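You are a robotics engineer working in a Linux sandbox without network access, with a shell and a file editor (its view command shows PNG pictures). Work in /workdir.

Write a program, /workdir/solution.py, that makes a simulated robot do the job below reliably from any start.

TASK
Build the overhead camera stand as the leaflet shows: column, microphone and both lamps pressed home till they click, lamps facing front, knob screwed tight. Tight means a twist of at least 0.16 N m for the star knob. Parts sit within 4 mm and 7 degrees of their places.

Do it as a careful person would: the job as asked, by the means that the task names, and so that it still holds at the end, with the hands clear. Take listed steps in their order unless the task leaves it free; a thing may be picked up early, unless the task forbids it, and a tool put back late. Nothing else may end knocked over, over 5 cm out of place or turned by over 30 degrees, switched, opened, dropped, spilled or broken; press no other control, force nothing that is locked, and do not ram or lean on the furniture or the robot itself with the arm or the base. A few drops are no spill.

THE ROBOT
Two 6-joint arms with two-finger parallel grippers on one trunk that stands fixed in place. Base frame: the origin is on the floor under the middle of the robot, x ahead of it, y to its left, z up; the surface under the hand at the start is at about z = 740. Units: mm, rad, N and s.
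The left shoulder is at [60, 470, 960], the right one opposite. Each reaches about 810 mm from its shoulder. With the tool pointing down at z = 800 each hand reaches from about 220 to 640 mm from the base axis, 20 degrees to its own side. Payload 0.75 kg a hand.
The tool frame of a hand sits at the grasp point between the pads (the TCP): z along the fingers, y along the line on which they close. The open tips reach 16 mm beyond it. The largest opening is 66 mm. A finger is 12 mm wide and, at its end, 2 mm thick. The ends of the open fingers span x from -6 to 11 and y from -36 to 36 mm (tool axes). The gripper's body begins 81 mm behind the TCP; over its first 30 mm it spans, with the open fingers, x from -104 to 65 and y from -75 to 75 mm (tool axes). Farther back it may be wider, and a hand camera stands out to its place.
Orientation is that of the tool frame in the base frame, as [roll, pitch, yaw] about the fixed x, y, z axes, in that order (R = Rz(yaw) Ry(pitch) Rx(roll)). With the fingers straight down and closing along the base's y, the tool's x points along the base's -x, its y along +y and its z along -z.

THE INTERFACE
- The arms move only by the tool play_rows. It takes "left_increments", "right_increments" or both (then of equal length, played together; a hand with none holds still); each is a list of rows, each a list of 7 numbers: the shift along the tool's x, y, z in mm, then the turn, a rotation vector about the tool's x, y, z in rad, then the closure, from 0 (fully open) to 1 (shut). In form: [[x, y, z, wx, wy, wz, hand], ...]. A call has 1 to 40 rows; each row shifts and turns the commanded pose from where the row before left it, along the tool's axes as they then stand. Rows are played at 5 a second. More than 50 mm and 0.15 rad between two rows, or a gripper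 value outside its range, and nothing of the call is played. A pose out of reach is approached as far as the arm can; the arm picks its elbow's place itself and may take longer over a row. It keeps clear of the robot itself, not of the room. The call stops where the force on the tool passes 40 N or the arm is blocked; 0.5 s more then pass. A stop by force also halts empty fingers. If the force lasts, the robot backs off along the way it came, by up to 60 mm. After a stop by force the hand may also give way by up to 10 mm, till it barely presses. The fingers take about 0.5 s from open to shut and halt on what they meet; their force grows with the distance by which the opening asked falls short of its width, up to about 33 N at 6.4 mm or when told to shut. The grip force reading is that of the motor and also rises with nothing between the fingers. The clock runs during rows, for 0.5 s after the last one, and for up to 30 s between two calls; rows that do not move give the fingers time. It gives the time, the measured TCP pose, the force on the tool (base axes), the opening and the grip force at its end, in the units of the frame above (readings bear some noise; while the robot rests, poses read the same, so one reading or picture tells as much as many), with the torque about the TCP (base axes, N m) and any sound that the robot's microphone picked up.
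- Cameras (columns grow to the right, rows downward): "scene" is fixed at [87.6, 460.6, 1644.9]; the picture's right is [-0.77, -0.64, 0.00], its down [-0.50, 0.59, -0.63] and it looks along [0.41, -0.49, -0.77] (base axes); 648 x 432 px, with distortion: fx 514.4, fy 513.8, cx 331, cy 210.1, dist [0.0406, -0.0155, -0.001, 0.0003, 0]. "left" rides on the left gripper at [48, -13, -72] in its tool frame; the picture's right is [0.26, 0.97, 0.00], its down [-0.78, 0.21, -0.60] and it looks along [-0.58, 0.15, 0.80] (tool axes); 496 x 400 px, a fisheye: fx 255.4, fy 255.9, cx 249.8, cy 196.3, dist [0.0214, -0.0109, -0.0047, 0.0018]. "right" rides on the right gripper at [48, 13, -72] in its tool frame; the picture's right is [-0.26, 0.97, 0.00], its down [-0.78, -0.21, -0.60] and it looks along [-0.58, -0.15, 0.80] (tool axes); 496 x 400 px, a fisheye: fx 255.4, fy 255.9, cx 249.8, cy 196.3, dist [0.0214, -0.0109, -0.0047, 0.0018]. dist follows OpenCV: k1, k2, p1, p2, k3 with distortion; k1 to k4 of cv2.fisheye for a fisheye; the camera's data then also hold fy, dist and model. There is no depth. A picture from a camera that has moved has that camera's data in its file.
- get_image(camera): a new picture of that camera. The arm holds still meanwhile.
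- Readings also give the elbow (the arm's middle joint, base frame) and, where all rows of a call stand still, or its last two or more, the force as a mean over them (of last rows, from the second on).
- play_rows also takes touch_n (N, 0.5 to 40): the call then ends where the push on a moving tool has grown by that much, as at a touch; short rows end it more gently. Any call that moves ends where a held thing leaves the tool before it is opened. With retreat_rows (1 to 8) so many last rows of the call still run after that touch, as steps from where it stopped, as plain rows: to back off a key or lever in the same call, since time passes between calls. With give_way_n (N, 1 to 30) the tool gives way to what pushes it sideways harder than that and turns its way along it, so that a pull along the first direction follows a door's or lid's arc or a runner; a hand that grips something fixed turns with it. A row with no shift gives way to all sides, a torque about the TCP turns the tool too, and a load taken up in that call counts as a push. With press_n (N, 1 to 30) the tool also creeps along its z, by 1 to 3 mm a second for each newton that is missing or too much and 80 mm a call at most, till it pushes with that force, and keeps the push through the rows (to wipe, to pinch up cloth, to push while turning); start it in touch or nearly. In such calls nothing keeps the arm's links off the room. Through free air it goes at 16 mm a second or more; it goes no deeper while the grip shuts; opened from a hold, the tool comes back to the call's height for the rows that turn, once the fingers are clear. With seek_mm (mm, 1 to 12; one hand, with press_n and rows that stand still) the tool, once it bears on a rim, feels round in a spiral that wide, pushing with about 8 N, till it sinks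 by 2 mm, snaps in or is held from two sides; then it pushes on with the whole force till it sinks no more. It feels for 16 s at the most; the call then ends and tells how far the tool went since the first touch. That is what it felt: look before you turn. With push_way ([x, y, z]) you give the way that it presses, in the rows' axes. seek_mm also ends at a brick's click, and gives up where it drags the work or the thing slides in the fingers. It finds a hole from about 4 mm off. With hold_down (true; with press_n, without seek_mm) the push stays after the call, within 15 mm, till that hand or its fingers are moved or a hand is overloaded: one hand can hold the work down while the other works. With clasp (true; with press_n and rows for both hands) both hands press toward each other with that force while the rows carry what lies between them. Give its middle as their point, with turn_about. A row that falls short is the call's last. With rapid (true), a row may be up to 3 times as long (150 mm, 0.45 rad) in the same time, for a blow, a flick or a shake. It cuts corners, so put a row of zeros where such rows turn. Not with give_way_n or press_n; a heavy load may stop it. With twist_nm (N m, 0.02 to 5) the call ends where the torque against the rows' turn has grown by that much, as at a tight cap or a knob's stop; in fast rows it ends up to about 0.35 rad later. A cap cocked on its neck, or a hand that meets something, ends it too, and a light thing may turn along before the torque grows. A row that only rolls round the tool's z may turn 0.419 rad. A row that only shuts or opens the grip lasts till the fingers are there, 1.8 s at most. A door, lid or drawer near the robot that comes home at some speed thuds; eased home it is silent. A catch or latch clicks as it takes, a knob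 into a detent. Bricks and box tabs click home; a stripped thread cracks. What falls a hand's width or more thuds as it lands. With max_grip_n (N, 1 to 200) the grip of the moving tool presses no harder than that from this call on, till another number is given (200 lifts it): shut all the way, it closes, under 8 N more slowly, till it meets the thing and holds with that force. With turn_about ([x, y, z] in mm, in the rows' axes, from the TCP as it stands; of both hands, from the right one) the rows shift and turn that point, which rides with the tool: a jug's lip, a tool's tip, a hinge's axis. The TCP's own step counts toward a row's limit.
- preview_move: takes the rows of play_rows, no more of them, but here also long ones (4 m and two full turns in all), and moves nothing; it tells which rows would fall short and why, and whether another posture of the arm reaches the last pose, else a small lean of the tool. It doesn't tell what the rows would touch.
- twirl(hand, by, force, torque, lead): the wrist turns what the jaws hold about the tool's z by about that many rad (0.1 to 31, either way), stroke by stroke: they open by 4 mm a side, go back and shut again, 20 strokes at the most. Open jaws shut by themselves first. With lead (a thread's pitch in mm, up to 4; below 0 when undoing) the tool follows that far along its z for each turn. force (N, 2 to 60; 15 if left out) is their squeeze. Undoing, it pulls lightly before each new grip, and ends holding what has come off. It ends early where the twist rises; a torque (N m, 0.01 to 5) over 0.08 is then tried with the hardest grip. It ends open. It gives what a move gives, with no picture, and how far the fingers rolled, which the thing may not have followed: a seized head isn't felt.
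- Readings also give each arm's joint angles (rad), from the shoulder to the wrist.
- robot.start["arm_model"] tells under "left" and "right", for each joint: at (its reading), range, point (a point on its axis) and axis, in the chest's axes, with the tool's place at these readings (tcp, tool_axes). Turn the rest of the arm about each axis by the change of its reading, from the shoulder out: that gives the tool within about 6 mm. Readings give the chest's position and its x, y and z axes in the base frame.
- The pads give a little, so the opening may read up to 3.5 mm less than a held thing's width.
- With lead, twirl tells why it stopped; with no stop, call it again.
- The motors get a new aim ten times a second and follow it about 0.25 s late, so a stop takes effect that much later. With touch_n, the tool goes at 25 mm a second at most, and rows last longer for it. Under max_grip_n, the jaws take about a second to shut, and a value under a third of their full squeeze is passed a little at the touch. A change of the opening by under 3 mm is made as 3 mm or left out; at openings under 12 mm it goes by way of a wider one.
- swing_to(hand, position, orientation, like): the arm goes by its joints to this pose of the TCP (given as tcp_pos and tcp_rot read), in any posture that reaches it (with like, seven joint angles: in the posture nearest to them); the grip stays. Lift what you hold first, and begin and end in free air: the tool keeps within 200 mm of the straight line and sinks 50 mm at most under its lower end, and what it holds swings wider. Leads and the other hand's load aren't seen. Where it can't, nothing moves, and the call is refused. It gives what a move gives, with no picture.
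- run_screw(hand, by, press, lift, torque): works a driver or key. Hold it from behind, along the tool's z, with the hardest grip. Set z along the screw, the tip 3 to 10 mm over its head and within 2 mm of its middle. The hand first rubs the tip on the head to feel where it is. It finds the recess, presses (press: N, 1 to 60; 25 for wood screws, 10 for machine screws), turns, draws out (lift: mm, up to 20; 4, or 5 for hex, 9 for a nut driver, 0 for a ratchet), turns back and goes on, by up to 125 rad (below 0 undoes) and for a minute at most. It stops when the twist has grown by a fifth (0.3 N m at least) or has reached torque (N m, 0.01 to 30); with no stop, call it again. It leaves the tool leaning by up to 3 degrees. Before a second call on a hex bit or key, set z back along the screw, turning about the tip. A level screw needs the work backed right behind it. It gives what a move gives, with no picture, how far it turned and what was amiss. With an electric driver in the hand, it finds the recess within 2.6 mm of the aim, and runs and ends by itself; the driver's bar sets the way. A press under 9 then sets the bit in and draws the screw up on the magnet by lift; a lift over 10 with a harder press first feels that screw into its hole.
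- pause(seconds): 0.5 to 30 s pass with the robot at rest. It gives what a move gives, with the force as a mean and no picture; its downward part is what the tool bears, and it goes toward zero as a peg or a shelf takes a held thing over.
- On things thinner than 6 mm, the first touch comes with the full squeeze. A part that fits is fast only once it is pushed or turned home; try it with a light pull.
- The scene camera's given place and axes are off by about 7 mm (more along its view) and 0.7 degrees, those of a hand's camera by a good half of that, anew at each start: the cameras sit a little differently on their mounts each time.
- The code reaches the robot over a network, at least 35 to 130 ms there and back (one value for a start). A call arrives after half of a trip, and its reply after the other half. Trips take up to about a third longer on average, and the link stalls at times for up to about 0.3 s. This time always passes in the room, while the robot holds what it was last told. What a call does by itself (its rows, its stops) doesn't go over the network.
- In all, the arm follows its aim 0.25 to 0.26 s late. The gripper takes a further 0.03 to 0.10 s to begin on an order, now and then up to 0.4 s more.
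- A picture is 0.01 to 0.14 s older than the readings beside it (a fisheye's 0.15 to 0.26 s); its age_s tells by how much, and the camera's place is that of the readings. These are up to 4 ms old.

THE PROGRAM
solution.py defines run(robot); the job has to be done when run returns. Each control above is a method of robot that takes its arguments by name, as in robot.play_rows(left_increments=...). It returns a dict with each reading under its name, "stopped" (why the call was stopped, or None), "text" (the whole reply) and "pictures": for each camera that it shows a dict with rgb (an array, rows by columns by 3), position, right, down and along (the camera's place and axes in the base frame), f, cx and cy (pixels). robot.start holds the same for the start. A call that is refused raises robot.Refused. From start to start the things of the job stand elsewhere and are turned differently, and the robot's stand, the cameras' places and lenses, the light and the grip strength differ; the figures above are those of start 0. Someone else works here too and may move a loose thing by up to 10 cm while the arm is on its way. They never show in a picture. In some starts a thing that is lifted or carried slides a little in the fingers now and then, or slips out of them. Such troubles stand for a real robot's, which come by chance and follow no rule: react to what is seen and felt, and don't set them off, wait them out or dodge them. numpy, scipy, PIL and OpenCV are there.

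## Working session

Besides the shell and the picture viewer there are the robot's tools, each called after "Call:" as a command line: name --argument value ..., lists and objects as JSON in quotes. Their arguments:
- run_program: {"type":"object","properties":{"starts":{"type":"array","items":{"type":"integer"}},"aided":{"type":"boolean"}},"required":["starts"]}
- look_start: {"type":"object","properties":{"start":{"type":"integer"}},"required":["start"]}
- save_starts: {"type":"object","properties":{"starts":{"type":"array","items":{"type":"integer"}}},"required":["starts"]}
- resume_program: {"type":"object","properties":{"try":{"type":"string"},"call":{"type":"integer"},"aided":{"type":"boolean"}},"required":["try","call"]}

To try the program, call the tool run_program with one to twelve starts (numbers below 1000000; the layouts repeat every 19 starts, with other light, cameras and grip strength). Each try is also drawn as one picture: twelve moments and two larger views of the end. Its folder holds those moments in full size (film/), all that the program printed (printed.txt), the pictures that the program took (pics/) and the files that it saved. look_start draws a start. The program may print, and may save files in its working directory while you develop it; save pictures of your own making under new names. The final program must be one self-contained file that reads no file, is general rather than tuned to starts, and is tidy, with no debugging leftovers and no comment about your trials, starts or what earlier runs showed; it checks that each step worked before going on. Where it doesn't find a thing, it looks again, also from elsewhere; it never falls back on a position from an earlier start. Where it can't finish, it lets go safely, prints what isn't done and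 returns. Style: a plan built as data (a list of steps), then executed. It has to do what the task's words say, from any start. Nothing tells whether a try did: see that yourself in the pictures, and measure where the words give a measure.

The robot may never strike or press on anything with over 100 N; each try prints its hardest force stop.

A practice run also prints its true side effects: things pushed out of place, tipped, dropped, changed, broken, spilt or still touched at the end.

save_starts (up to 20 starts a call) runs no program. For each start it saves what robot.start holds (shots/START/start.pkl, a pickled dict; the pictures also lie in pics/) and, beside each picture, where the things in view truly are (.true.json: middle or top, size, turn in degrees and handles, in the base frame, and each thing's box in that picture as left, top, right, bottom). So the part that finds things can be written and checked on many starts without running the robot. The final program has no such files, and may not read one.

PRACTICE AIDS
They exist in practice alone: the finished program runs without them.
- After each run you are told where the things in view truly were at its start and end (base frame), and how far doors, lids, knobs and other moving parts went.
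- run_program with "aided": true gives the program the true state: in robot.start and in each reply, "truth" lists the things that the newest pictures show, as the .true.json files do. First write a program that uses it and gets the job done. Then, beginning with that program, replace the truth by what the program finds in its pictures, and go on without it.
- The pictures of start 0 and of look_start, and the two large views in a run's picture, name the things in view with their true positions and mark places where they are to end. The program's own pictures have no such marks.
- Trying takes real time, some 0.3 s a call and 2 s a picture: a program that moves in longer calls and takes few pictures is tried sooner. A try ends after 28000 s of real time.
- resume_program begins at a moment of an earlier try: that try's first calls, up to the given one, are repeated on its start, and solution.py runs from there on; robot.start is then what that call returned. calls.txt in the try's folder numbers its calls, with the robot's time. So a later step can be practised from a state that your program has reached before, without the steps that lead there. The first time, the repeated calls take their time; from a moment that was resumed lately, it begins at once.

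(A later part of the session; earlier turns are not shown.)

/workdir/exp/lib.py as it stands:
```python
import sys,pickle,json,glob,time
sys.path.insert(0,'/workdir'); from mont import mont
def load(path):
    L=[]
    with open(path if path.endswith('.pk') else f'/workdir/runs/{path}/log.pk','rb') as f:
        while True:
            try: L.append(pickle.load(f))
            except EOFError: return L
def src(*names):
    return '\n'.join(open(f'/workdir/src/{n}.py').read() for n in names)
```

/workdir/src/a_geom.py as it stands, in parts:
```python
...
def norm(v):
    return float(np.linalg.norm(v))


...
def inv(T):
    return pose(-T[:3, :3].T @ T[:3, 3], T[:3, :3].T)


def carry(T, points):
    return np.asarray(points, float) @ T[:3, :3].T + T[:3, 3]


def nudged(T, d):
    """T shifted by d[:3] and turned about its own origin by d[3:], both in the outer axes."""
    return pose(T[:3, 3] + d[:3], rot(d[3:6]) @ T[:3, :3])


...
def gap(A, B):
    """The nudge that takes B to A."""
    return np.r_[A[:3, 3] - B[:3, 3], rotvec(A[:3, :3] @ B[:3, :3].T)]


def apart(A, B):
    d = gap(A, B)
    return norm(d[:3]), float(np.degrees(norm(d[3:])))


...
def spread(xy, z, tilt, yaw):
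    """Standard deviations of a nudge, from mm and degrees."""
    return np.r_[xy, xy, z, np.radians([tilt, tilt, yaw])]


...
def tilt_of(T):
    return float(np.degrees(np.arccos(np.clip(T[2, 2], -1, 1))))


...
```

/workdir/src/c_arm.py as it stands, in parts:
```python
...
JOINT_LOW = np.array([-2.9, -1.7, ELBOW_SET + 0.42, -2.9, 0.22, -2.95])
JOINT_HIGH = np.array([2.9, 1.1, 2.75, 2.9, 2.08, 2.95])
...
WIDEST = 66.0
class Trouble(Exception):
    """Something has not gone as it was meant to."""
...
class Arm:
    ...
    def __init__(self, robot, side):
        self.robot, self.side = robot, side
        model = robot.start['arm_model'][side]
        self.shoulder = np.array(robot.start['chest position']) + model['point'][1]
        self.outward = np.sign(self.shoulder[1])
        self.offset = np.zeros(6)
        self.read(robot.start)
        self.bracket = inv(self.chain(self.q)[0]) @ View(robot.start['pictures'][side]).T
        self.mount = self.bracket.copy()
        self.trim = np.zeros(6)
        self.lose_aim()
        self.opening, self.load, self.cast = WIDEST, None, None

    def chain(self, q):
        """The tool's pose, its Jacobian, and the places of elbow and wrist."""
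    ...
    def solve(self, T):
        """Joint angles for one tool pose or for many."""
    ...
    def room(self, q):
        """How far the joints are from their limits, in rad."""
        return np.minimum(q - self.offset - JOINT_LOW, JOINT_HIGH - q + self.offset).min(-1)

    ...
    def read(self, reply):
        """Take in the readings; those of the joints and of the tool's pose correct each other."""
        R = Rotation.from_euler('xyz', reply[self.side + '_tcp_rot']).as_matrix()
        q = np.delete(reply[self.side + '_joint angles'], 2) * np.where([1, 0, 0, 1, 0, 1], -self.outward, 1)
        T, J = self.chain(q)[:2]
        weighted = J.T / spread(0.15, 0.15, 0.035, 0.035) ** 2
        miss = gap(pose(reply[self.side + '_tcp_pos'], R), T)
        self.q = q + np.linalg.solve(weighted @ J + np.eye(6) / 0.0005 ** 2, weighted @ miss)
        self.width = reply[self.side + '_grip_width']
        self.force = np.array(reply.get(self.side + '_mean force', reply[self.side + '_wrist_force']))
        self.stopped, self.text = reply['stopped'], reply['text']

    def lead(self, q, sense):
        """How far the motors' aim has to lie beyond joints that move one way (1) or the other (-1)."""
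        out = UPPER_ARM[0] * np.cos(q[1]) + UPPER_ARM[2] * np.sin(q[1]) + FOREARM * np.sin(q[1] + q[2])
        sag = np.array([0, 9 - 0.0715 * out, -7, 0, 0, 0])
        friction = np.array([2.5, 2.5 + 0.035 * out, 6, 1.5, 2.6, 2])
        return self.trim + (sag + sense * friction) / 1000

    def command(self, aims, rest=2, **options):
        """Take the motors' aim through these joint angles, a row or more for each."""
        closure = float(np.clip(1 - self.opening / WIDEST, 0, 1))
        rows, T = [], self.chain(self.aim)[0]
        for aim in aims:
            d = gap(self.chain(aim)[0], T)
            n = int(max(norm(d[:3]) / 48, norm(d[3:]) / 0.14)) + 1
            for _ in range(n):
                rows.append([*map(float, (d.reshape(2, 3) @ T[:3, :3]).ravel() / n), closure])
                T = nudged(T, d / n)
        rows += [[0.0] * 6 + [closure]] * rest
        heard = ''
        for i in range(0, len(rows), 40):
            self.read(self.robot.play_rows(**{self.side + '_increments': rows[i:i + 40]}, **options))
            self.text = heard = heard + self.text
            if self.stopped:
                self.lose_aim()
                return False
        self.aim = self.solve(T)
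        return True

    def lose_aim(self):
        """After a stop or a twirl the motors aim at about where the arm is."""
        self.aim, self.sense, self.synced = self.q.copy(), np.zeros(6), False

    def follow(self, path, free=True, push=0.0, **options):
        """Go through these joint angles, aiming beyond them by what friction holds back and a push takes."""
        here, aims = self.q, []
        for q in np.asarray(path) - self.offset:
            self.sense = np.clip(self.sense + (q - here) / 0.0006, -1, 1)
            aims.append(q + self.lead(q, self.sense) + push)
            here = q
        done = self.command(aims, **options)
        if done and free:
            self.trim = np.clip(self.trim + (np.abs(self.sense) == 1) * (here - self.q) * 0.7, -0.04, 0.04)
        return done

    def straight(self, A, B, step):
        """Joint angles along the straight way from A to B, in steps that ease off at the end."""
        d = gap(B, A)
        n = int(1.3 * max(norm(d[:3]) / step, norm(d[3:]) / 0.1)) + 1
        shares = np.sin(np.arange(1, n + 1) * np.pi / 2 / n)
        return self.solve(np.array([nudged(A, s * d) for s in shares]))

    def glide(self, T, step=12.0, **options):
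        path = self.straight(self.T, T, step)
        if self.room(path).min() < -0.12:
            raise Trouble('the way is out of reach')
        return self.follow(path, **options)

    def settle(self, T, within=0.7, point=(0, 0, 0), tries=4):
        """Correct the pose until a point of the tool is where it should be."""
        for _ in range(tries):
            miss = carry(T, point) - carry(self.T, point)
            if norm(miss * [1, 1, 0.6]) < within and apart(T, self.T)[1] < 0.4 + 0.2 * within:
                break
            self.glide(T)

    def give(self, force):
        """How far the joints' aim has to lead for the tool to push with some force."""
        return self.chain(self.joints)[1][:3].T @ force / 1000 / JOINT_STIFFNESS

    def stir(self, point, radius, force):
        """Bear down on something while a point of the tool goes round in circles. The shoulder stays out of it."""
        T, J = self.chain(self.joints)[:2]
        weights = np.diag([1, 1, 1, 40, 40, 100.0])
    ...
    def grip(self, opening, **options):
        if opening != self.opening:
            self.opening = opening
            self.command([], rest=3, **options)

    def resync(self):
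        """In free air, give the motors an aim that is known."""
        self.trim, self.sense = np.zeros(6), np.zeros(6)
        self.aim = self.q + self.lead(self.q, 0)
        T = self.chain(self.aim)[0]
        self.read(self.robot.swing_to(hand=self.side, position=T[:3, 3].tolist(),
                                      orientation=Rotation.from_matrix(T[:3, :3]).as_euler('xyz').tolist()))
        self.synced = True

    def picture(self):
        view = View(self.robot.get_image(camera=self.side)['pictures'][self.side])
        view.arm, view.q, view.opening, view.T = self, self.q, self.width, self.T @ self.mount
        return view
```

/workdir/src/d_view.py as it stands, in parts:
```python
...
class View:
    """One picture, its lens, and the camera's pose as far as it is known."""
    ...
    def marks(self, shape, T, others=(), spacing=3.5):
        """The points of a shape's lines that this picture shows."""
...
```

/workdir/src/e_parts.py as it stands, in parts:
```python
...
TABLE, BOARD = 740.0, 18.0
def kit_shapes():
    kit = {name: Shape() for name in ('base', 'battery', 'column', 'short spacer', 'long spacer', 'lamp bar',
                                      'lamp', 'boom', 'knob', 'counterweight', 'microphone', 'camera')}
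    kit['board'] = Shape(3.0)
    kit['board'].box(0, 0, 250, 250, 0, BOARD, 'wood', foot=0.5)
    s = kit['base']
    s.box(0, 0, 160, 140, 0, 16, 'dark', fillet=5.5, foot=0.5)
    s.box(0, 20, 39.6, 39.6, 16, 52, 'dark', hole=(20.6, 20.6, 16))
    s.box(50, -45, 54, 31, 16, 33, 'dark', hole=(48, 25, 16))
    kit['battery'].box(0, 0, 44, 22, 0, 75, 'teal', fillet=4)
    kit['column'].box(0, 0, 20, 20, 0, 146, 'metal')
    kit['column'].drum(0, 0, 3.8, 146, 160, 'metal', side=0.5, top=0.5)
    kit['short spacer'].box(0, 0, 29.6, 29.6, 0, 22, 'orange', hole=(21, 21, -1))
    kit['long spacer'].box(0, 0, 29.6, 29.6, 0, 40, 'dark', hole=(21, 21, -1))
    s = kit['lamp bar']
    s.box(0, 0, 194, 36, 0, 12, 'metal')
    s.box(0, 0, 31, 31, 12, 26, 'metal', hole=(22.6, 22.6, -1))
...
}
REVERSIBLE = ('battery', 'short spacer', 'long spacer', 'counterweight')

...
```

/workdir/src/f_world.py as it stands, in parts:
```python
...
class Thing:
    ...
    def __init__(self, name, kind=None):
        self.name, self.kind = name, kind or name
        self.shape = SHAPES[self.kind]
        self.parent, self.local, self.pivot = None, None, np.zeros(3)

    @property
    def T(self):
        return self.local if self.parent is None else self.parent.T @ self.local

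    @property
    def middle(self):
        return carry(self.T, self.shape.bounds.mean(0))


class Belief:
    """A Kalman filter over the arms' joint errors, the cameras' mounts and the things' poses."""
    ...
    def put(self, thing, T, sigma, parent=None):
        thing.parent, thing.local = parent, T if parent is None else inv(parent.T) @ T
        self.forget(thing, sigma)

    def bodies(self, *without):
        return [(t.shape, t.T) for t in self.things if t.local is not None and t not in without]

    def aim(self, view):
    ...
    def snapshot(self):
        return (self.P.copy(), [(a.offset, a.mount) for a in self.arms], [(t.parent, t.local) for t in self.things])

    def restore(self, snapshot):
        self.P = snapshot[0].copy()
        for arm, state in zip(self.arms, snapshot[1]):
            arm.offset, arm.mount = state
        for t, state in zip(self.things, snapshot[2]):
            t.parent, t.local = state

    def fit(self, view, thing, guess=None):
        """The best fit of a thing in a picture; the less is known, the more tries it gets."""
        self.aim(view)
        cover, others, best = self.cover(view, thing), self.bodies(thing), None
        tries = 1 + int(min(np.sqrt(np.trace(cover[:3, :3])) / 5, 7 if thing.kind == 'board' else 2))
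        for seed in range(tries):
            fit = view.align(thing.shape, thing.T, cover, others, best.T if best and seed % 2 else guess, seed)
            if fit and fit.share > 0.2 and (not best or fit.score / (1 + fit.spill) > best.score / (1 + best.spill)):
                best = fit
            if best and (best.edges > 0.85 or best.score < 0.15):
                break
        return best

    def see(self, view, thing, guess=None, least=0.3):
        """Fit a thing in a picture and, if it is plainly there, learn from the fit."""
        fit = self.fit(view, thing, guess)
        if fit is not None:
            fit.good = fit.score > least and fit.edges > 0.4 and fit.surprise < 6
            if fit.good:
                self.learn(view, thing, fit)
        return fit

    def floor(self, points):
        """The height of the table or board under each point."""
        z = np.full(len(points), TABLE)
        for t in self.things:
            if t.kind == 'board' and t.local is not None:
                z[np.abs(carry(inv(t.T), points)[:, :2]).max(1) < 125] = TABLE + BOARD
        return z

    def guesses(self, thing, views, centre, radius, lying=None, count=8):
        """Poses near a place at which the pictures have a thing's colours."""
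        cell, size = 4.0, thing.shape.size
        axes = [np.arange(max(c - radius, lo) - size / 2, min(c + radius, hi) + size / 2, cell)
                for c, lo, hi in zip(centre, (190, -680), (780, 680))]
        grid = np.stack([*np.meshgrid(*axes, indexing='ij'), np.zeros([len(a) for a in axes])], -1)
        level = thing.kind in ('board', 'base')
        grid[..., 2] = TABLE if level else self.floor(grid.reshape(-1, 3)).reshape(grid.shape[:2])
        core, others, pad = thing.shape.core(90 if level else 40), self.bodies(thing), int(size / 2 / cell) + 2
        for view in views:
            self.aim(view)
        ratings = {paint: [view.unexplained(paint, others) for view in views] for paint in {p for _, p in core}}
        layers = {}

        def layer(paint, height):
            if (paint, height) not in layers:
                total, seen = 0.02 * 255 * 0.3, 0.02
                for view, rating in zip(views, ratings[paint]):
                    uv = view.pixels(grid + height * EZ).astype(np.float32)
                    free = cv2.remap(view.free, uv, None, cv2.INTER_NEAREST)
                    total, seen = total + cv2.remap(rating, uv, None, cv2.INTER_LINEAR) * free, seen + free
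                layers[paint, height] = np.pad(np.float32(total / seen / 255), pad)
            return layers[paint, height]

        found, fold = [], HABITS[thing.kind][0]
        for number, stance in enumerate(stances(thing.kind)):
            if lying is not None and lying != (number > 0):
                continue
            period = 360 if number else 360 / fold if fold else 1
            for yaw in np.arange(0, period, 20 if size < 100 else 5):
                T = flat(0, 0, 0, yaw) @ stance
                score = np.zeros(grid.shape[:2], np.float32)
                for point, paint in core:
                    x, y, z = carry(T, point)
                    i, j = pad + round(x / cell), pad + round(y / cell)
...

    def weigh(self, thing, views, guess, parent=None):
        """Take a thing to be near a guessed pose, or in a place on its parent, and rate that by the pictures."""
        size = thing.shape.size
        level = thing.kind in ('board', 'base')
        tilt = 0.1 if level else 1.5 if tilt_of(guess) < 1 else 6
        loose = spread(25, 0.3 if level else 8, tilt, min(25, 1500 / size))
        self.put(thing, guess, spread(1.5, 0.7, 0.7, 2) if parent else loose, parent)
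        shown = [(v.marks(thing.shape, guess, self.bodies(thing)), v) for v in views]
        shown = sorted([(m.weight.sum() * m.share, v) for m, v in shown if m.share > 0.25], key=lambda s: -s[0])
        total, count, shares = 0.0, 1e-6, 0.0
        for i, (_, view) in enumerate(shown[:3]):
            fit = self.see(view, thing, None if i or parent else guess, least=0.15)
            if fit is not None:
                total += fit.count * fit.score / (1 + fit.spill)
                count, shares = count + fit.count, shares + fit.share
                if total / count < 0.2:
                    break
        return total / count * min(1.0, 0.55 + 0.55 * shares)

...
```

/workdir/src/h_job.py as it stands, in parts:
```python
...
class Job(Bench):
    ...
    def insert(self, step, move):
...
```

View /workdir/tmp/m.png

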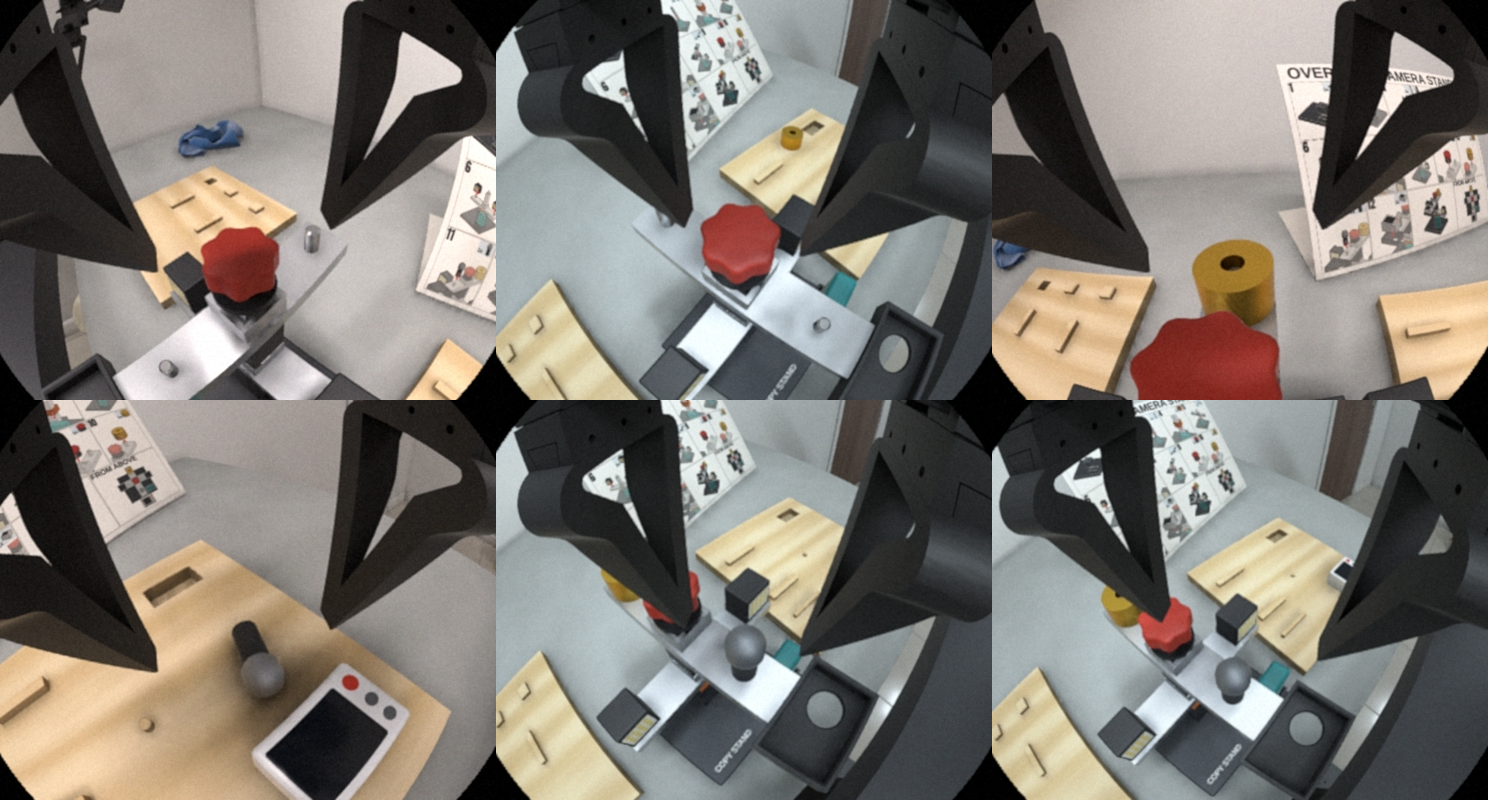

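```bash
cd /workdir
python3 - <<'E'
import sys; sys.path.insert(0,'exp')
from lib import *
L=load('010_start17')
print({k:v for k,v in L[155][2].items() if k not in('truth','pictures','text')})
print({k:v for k,v in L[471][2].items() if k not in('truth','pictures','text') and not k.startswith(('left','right','chest'))})
print([k for k in L[474][2]])
print(L[0][2]['arm_model']['left']['range'])
for n in (472,473,474): print(n,L[n][0],L[n][2].get('clock'),L[n][2].get('left_tcp_pos'))
E
```

```text
{'stopped': None, 'clock': 240.8, 'left_tcp_pos': [364.7, 30.6, 920.1], 'left_tcp_rot': [3.094, -0.002, 2.125], 'left_wrist_force': [2.9, -6.0, 26.1], 'left_mean force': [2.89, -6.3, 28.05], 'left_ft_torque': [0.08, -0.04, 0.03], 'left_grip_width': 10.6, 'left_grip_force': 0.0, 'left_joint angles': [0.983, 0.689, 0.0, 0.997, -0.047, 1.459, -0.03], 'left_elbow': [191.0, 273.1, 1154.0], 'right_tcp_pos': [329.1, -502.7, 1038.8], 'right_tcp_rot': [-3.116, 0.035, 3.122], 'right_wrist_force': [0.3, 0.3, 0.2], 'right_mean force': [0.49, -0.15, -0.2], 'right_ft_torque': [0.01, 0.01, 0.02], 'right_grip_width': 65.9, 'right_grip_force': 0.1, 'right_joint angles': [-0.103, -0.311, 0.0, 1.967, -0.023, 1.449, -0.082], 'right_elbow': [24.8, -465.9, 1264.1], "left joints allow a turn about the tool's z of": [2.967, -2.967], 'chest position': [-0.1, -0.5, 960.1], 'chest axes': [[1.0, 0.0, 0.0003], [0.0, 1.0, 0.0002], [-0.0003, -0.0002, 1.0]], 'heard': 'snap'}
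{'stopped': 'the twist at the wrist rose to the torque asked for', 'clock': 956.2, 'stops so far': '3, the hardest at 42 N', 'fingers rolled': 9.355, 'strokes': 7}
['stopped', 'text', 'taken', 'truth', 'pictures']
[[-3.05433, 3.05433], [-1.81514, 1.22173], [0.0, 0.0], [0.03491, 3.10669], [-3.05433, 3.05433], [-1.8326, 2.19911], [-3.05433, 3.05433]]
472 play_rows 958.1 [366.2, 30.5, 939.5]
473 swing_to 958.9 [366.0, 30.8, 937.2]
474 get_image None None
```

```bash
cd /workdir && python3 - <<'E'
import re
p='src/c_arm.py'; s=open(p).read()
s=s.replace("""        self.offset = np.zeros(6)
        self.read(robot.start)""","""        self.offset, self.heard = np.zeros(6), ''
        self.read(robot.start)""")
s=s.replace("""        q = np.delete(reply[self.side + '_joint angles'], 2) * np.where([1, 0, 0, 1, 0, 1], -self.outward, 1)
""","""        self.angles = [float(angle) for angle in reply[self.side + '_joint angles']]
        q = np.delete(self.angles, 2) * np.where([1, 0, 0, 1, 0, 1], -self.outward, 1)
""")
s=s.replace("""        self.force = np.array(reply.get(self.side + '_mean force', reply[self.side + '_wrist_force']))
        self.stopped, self.text = reply['stopped'], reply['text']
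""","""        self.stopped = reply['stopped'] or ''

    def call(self, control, **arguments):
        try:
            reply = getattr(self.robot, control)(**arguments)
        except self.robot.Refused as refusal:
            raise Trouble(f'{control} was refused: {refusal}') from None
        self.heard += f" {reply.get('heard', '')}"
        return reply

    @property
    def empty(self):
        return self.width < 5 or 'left the tool' in self.stopped
""")
a=s.index("    def command("); b=s.index("    def lose_aim")
s=s[:a]+'''    def play(self, rows, aim, rest=2, **options):
        """Play rows that bring the motors' aim to some joint angles. Tells whether they ran to their end."""
        closure = float(np.clip(1 - self.opening / WIDEST, 0, 1))
        rows = [[*map(float, row), closure] for row in [*rows, *np.zeros((rest, 6))]]
        for i in range(0, len(rows), 40):
            self.read(self.call('play_rows', **{self.side + '_increments': rows[i:i + 40]}, **options))
            if self.stopped or self.load and self.empty:
                self.lose_aim()
                if self.load and self.empty:
                    raise Trouble(f'the {self.load.name} slipped out')
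                return False
        self.aim = aim
        return True

    def command(self, aims, **options):
        """Take the motors' aim through these joint angles, a row or more for each."""
        rows, T = [], self.chain(self.aim)[0]
        for aim in aims:
            d = gap(self.chain(aim)[0], T)
            n = int(max(norm(d[:3]) / 48, norm(d[3:]) / 0.14)) + 1
            for _ in range(n):
                rows.append((d.reshape(2, 3) @ T[:3, :3]).ravel() / n)
                T = nudged(T, d / n)
        return self.play(rows, self.solve(T), **options)

    def roll(self, angle, step, **options):
        """Turn the last joint to an angle."""
        change = np.eye(6)[5] * (angle - self.aim[5])
        n = int(abs(change[5]) / step) + 1
        return self.play([change / n] * n, self.aim + change, rest=1, **options)

'''+s[b:]
s=s.replace("(here - self.q) * 0.7, -0.04, 0.04)","(here - self.q) * 0.35, -0.03, 0.03)")
a=s.index("    def straight("); b=s.index("    def give(")
s=s[:a]+'''    def straight(self, A, B, step):
        """Joint angles along the straight way from A to B, in steps that ease off at the end."""
        d = gap(B, A)
        n = int(1.3 * max(norm(d[:3]) / step, norm(d[3:]) / 0.1)) + 1
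        shares = np.sin(np.arange(1, n + 1) * np.pi / 2 / n)
        return self.solve(np.array([nudged(A, s * d) for s in shares]))

    def glide(self, *poses, step=10.0, **options):
        path = np.vstack([self.straight(A, B, step) for A, B in zip([self.T, *poses], poses)])
        if self.room(path).min() < min(-0.12, self.room(self.joints) - 0.02):
            raise Trouble('the way is out of reach')
        return self.follow(path, **options)

    def settle(self, T, within, point=(0, 0, 0), **options):
        """Glide to a pose, and again where a point of the tool has not come near enough."""
        for _ in range(3):
            if not self.glide(T, **options):
                raise Trouble(f'the {self.side} arm was stopped')
            miss = carry(T, point) - carry(self.T, point)
            if norm(miss * [1, 1, 0.7]) < within and apart(T, self.T)[1] < 1.2:
                break

    def shift(self, T):
        """Go straight toward a pose, as far as the joints allow."""
        low, high = JOINT_LOW + self.offset - 0.12, JOINT_HIGH + self.offset + 0.1
        return self.follow(np.clip(self.straight(self.T, T, 8), low, high), free=False)

'''+s[b:]
s=s.replace("""        if opening != self.opening:
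            self.opening = opening
            self.command([], rest=3, **options)
""","""        if opening != self.opening:
            self.opening = opening
            self.play([], self.aim, rest=3, **options)
""")
a=s.index("    def resync(")
s=s[:a]+'''    def resync(self):
        """In free air, give the motors an aim that is known."""
        if not self.synced:
            self.sense = np.zeros(6)
            aim = self.q + self.lead(self.q, 0)
            T = self.chain(aim)[0]
            self.read(self.call('swing_to', hand=self.side, position=T[:3, 3].tolist(), like=self.angles,
                                orientation=Rotation.from_matrix(T[:3, :3]).as_euler('xyz').tolist()))
            self.aim, self.synced = aim, True

    def picture(self):
        view = View(self.call('get_image', camera=self.side)['pictures'][self.side])
        view.arm, view.q, view.opening, view.T = self, self.q, self.width, self.T @ self.mount
        return view

'''
s=s.replace("""            self.trim = np.clip(self.trim + (np.abs(self.sense) == 1)""","""            self.trim = np.clip(self.trim + (np.abs(self.sense) == 1)""")
s=s.replace("        if done and free:\n","        if done and free and self.synced:\n")
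open(p,'w').write(s)

p='src/e_parts.py'; s=open(p).read()
s=s.replace("hole=(20.6, 20.6, 16))","hole=(20.6, 20.6, 18))").replace("hole=(48, 25, 16))","hole=(48, 25, 18))")
open(p,'w').write(s)
E
grep -n "def follow" -A 14 src/c_arm.py
```

```text
140:    def follow(self, path, free=True, push=0.0, **options):
141-        """Go through these joint angles, aiming beyond them by what friction holds back and a push takes."""
142-        here, aims = self.q, []
143-        for q in np.asarray(path) - self.offset:
144-            self.sense = np.clip(self.sense + (q - here) / 0.0006, -1, 1)
145-            aims.append(q + self.lead(q, self.sense) + push)
146-            here = q
147-        done = self.command(aims, **options)
148-        if done and free and self.synced:
149-            self.trim = np.clip(self.trim + (np.abs(self.sense) == 1) * (here - self.q) * 0.35, -0.03, 0.03)
150-        return done
151-
152-    def straight(self, A, B, step):
153-        """Joint angles along the straight way from A to B, in steps that ease off at the end."""
154-        d = gap(B, A)
```

```bash
cd /workdir && python3 - <<'E'
p='src/f_world.py'; s=open(p).read()
s=s.replace("""        self.parent, self.local, self.pivot = None, None, np.zeros(3)

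""","""        self.parent, self.local, self.pivot = None, None, np.zeros(3)
        self.seat, self.place = None, np.array([450.0, 0, TABLE])

    @property
    def known(self):
        return self.local is not None and (not isinstance(self.parent, Thing) or self.parent.known)

    @property
    def root(self):
        return self.parent.root if isinstance(self.parent, Thing) else self

""",1)
s=s.replace("""    def bodies(self, *without):
        return [(t.shape, t.T) for t in self.things if t.local is not None and t not in without]
""","""    def bodies(self, *without):
        return [(t.shape, t.T) for t in self.things if t.known and t not in without]
""")
s=s.replace("""            if fit and fit.share > 0.2 and (not best or fit.score / (1 + fit.spill) > best.score / (1 + best.spill)):
                best = fit
""","""            if fit and (fit.share > 0.2 or fit.count > 40):
                best = max(best or fit, fit, key=lambda f: f.score / (1 + f.spill))
""")
s=s.replace("""            fit.good = fit.score > least and fit.edges > 0.4 and fit.surprise < 6
""","""            sharp = fit.edges > 0.7 and fit.agree > least / 2
            fit.good = fit.surprise < 6 and (sharp or fit.score > least and fit.edges > 0.4)
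""")
a=s.index("    def floor("); b=s.index("    def guesses(")
s=s[:a]+'''    def floor(self, points, without):
        """The height of the table, board or base plate under each point."""
        z = np.full(len(points), TABLE)
        for t in self.things:
            if t.kind in GROUND and t.known and t is not without:
                plate = t.shape.solids[0]
                z[(np.abs(carry(inv(t.T), points)[:, :2]) < plate.half[:2]).all(1)] = TABLE + plate.hi[2]
        return z

'''+s[b:]
s=s.replace("""        level = thing.kind in ('board', 'base')
        grid[..., 2] = TABLE if level else self.floor(grid.reshape(-1, 3)).reshape(grid.shape[:2])
        core, others, pad = thing.shape.core(90 if level else 40), self.bodies(thing), int(size / 2 / cell) + 2
""","""        level = thing.kind in GROUND
        grid[..., 2] = TABLE if level else self.floor(grid.reshape(-1, 3)).reshape(grid.shape[:2])
        core, pad = thing.shape.core(90 if level else 40), int(size / 2 / cell) + 2
        others = self.bodies(thing, *[t for t in self.things if t.root is thing])
""")
s=s.replace("def floor(self, points, without):","def floor(self, points):").replace(" and t.known and t is not without:"," and t.known:")
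a=s.index("    def weigh(")
s=s[:a]+'''    def weigh(self, thing, views, guess, parent, sigma):
        """Take a thing to be near a guessed pose, or in a place on its parent, and rate that by the pictures."""
        if parent is None:
            level = thing.kind in GROUND
            tilt = 0.1 if level else 1.5 if tilt_of(guess) < 1 else 6
            sigma = spread(25, 0.3 if level else 8, tilt, min(25, 1500 / thing.shape.size))
        self.put(thing, guess, sigma, parent)
        for view in views:
            self.aim(view)
        shown = [(v.marks(thing.shape, guess, self.bodies(thing)), v) for v in views]
        shown = sorted([(m.weight.sum() * m.share, v) for m, v in shown if m.share > 0.25], key=lambda s: -s[0])
        total, count, shares = 0.0, 1e-6, 0.0
        for i, (_, view) in enumerate(shown[:3]):
            fit = self.see(view, thing, None if i or parent else guess, least=0.15)
            if fit is not None:
                total += fit.count * fit.score / (1 + fit.spill)
                count, shares = count + fit.count, shares + fit.share
                if total / count < 0.2:
                    break
        return total / count * min(1.0, 0.55 + 0.55 * shares)

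    def choose(self, thing, views, guesses, least, parent=None, sigma=None):
        """Settle on the best of some guesses, if the pictures bear it out. Gives its rating, or else 0."""
        before, best, after = self.snapshot(), 0.0, None
        for guess in guesses:
            score = self.weigh(thing, views, guess, parent, sigma) - 0.03 * (tilt_of(guess) > 10)
            if score > max(best + 0.015, least):
                best, after = score, self.snapshot()
            self.restore(before)
            if best > 0.68:
                break
        self.restore(after or before)
        return best

    def find(self, thing, views, centre, radius):
        """Search the pictures for a thing near a place."""
        upright, lying = (self.guesses(thing, views, centre, radius, *way) for way in ((False, 5), (True, 12)))
        return self.choose(thing, views, upright + lying, 0.33)


'''
s=s.replace("def guesses(self, thing, views, centre, radius, lying=None, count=8):","def guesses(self, thing, views, centre, radius, lying, count):").replace("if lying is not None and lying != (number > 0):","if lying != (number > 0):")
open(p,'w').write(s)
p='src/e_parts.py'; s=open(p).read()
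s=s.replace("""REVERSIBLE = (""","""GROUND = ('board', 'base')
REVERSIBLE = (""")
open(p,'w').write(s)
E
grep -n "def guesses" -A 12 src/f_world.py
```

```text
137:    def guesses(self, thing, views, centre, radius, lying, count):
138-        """Poses near a place at which the pictures have a thing's colours."""
139-        cell, size = 4.0, thing.shape.size
140-        axes = [np.arange(max(c - radius, lo) - size / 2, min(c + radius, hi) + size / 2, cell)
141-                for c, lo, hi in zip(centre, (190, -680), (780, 680))]
142-        grid = np.stack([*np.meshgrid(*axes, indexing='ij'), np.zeros([len(a) for a in axes])], -1)
143-        level = thing.kind in GROUND
144-        grid[..., 2] = TABLE if level else self.floor(grid.reshape(-1, 3)).reshape(grid.shape[:2])
145-        core, pad = thing.shape.core(90 if level else 40), int(size / 2 / cell) + 2
146-        others = self.bodies(thing, *[t for t in self.things if t.root is thing])
147-        for view in views:
148-            self.aim(view)
149-        ratings = {paint: [view.unexplained(paint, others) for view in views] for paint in {p for _, p in core}}
```

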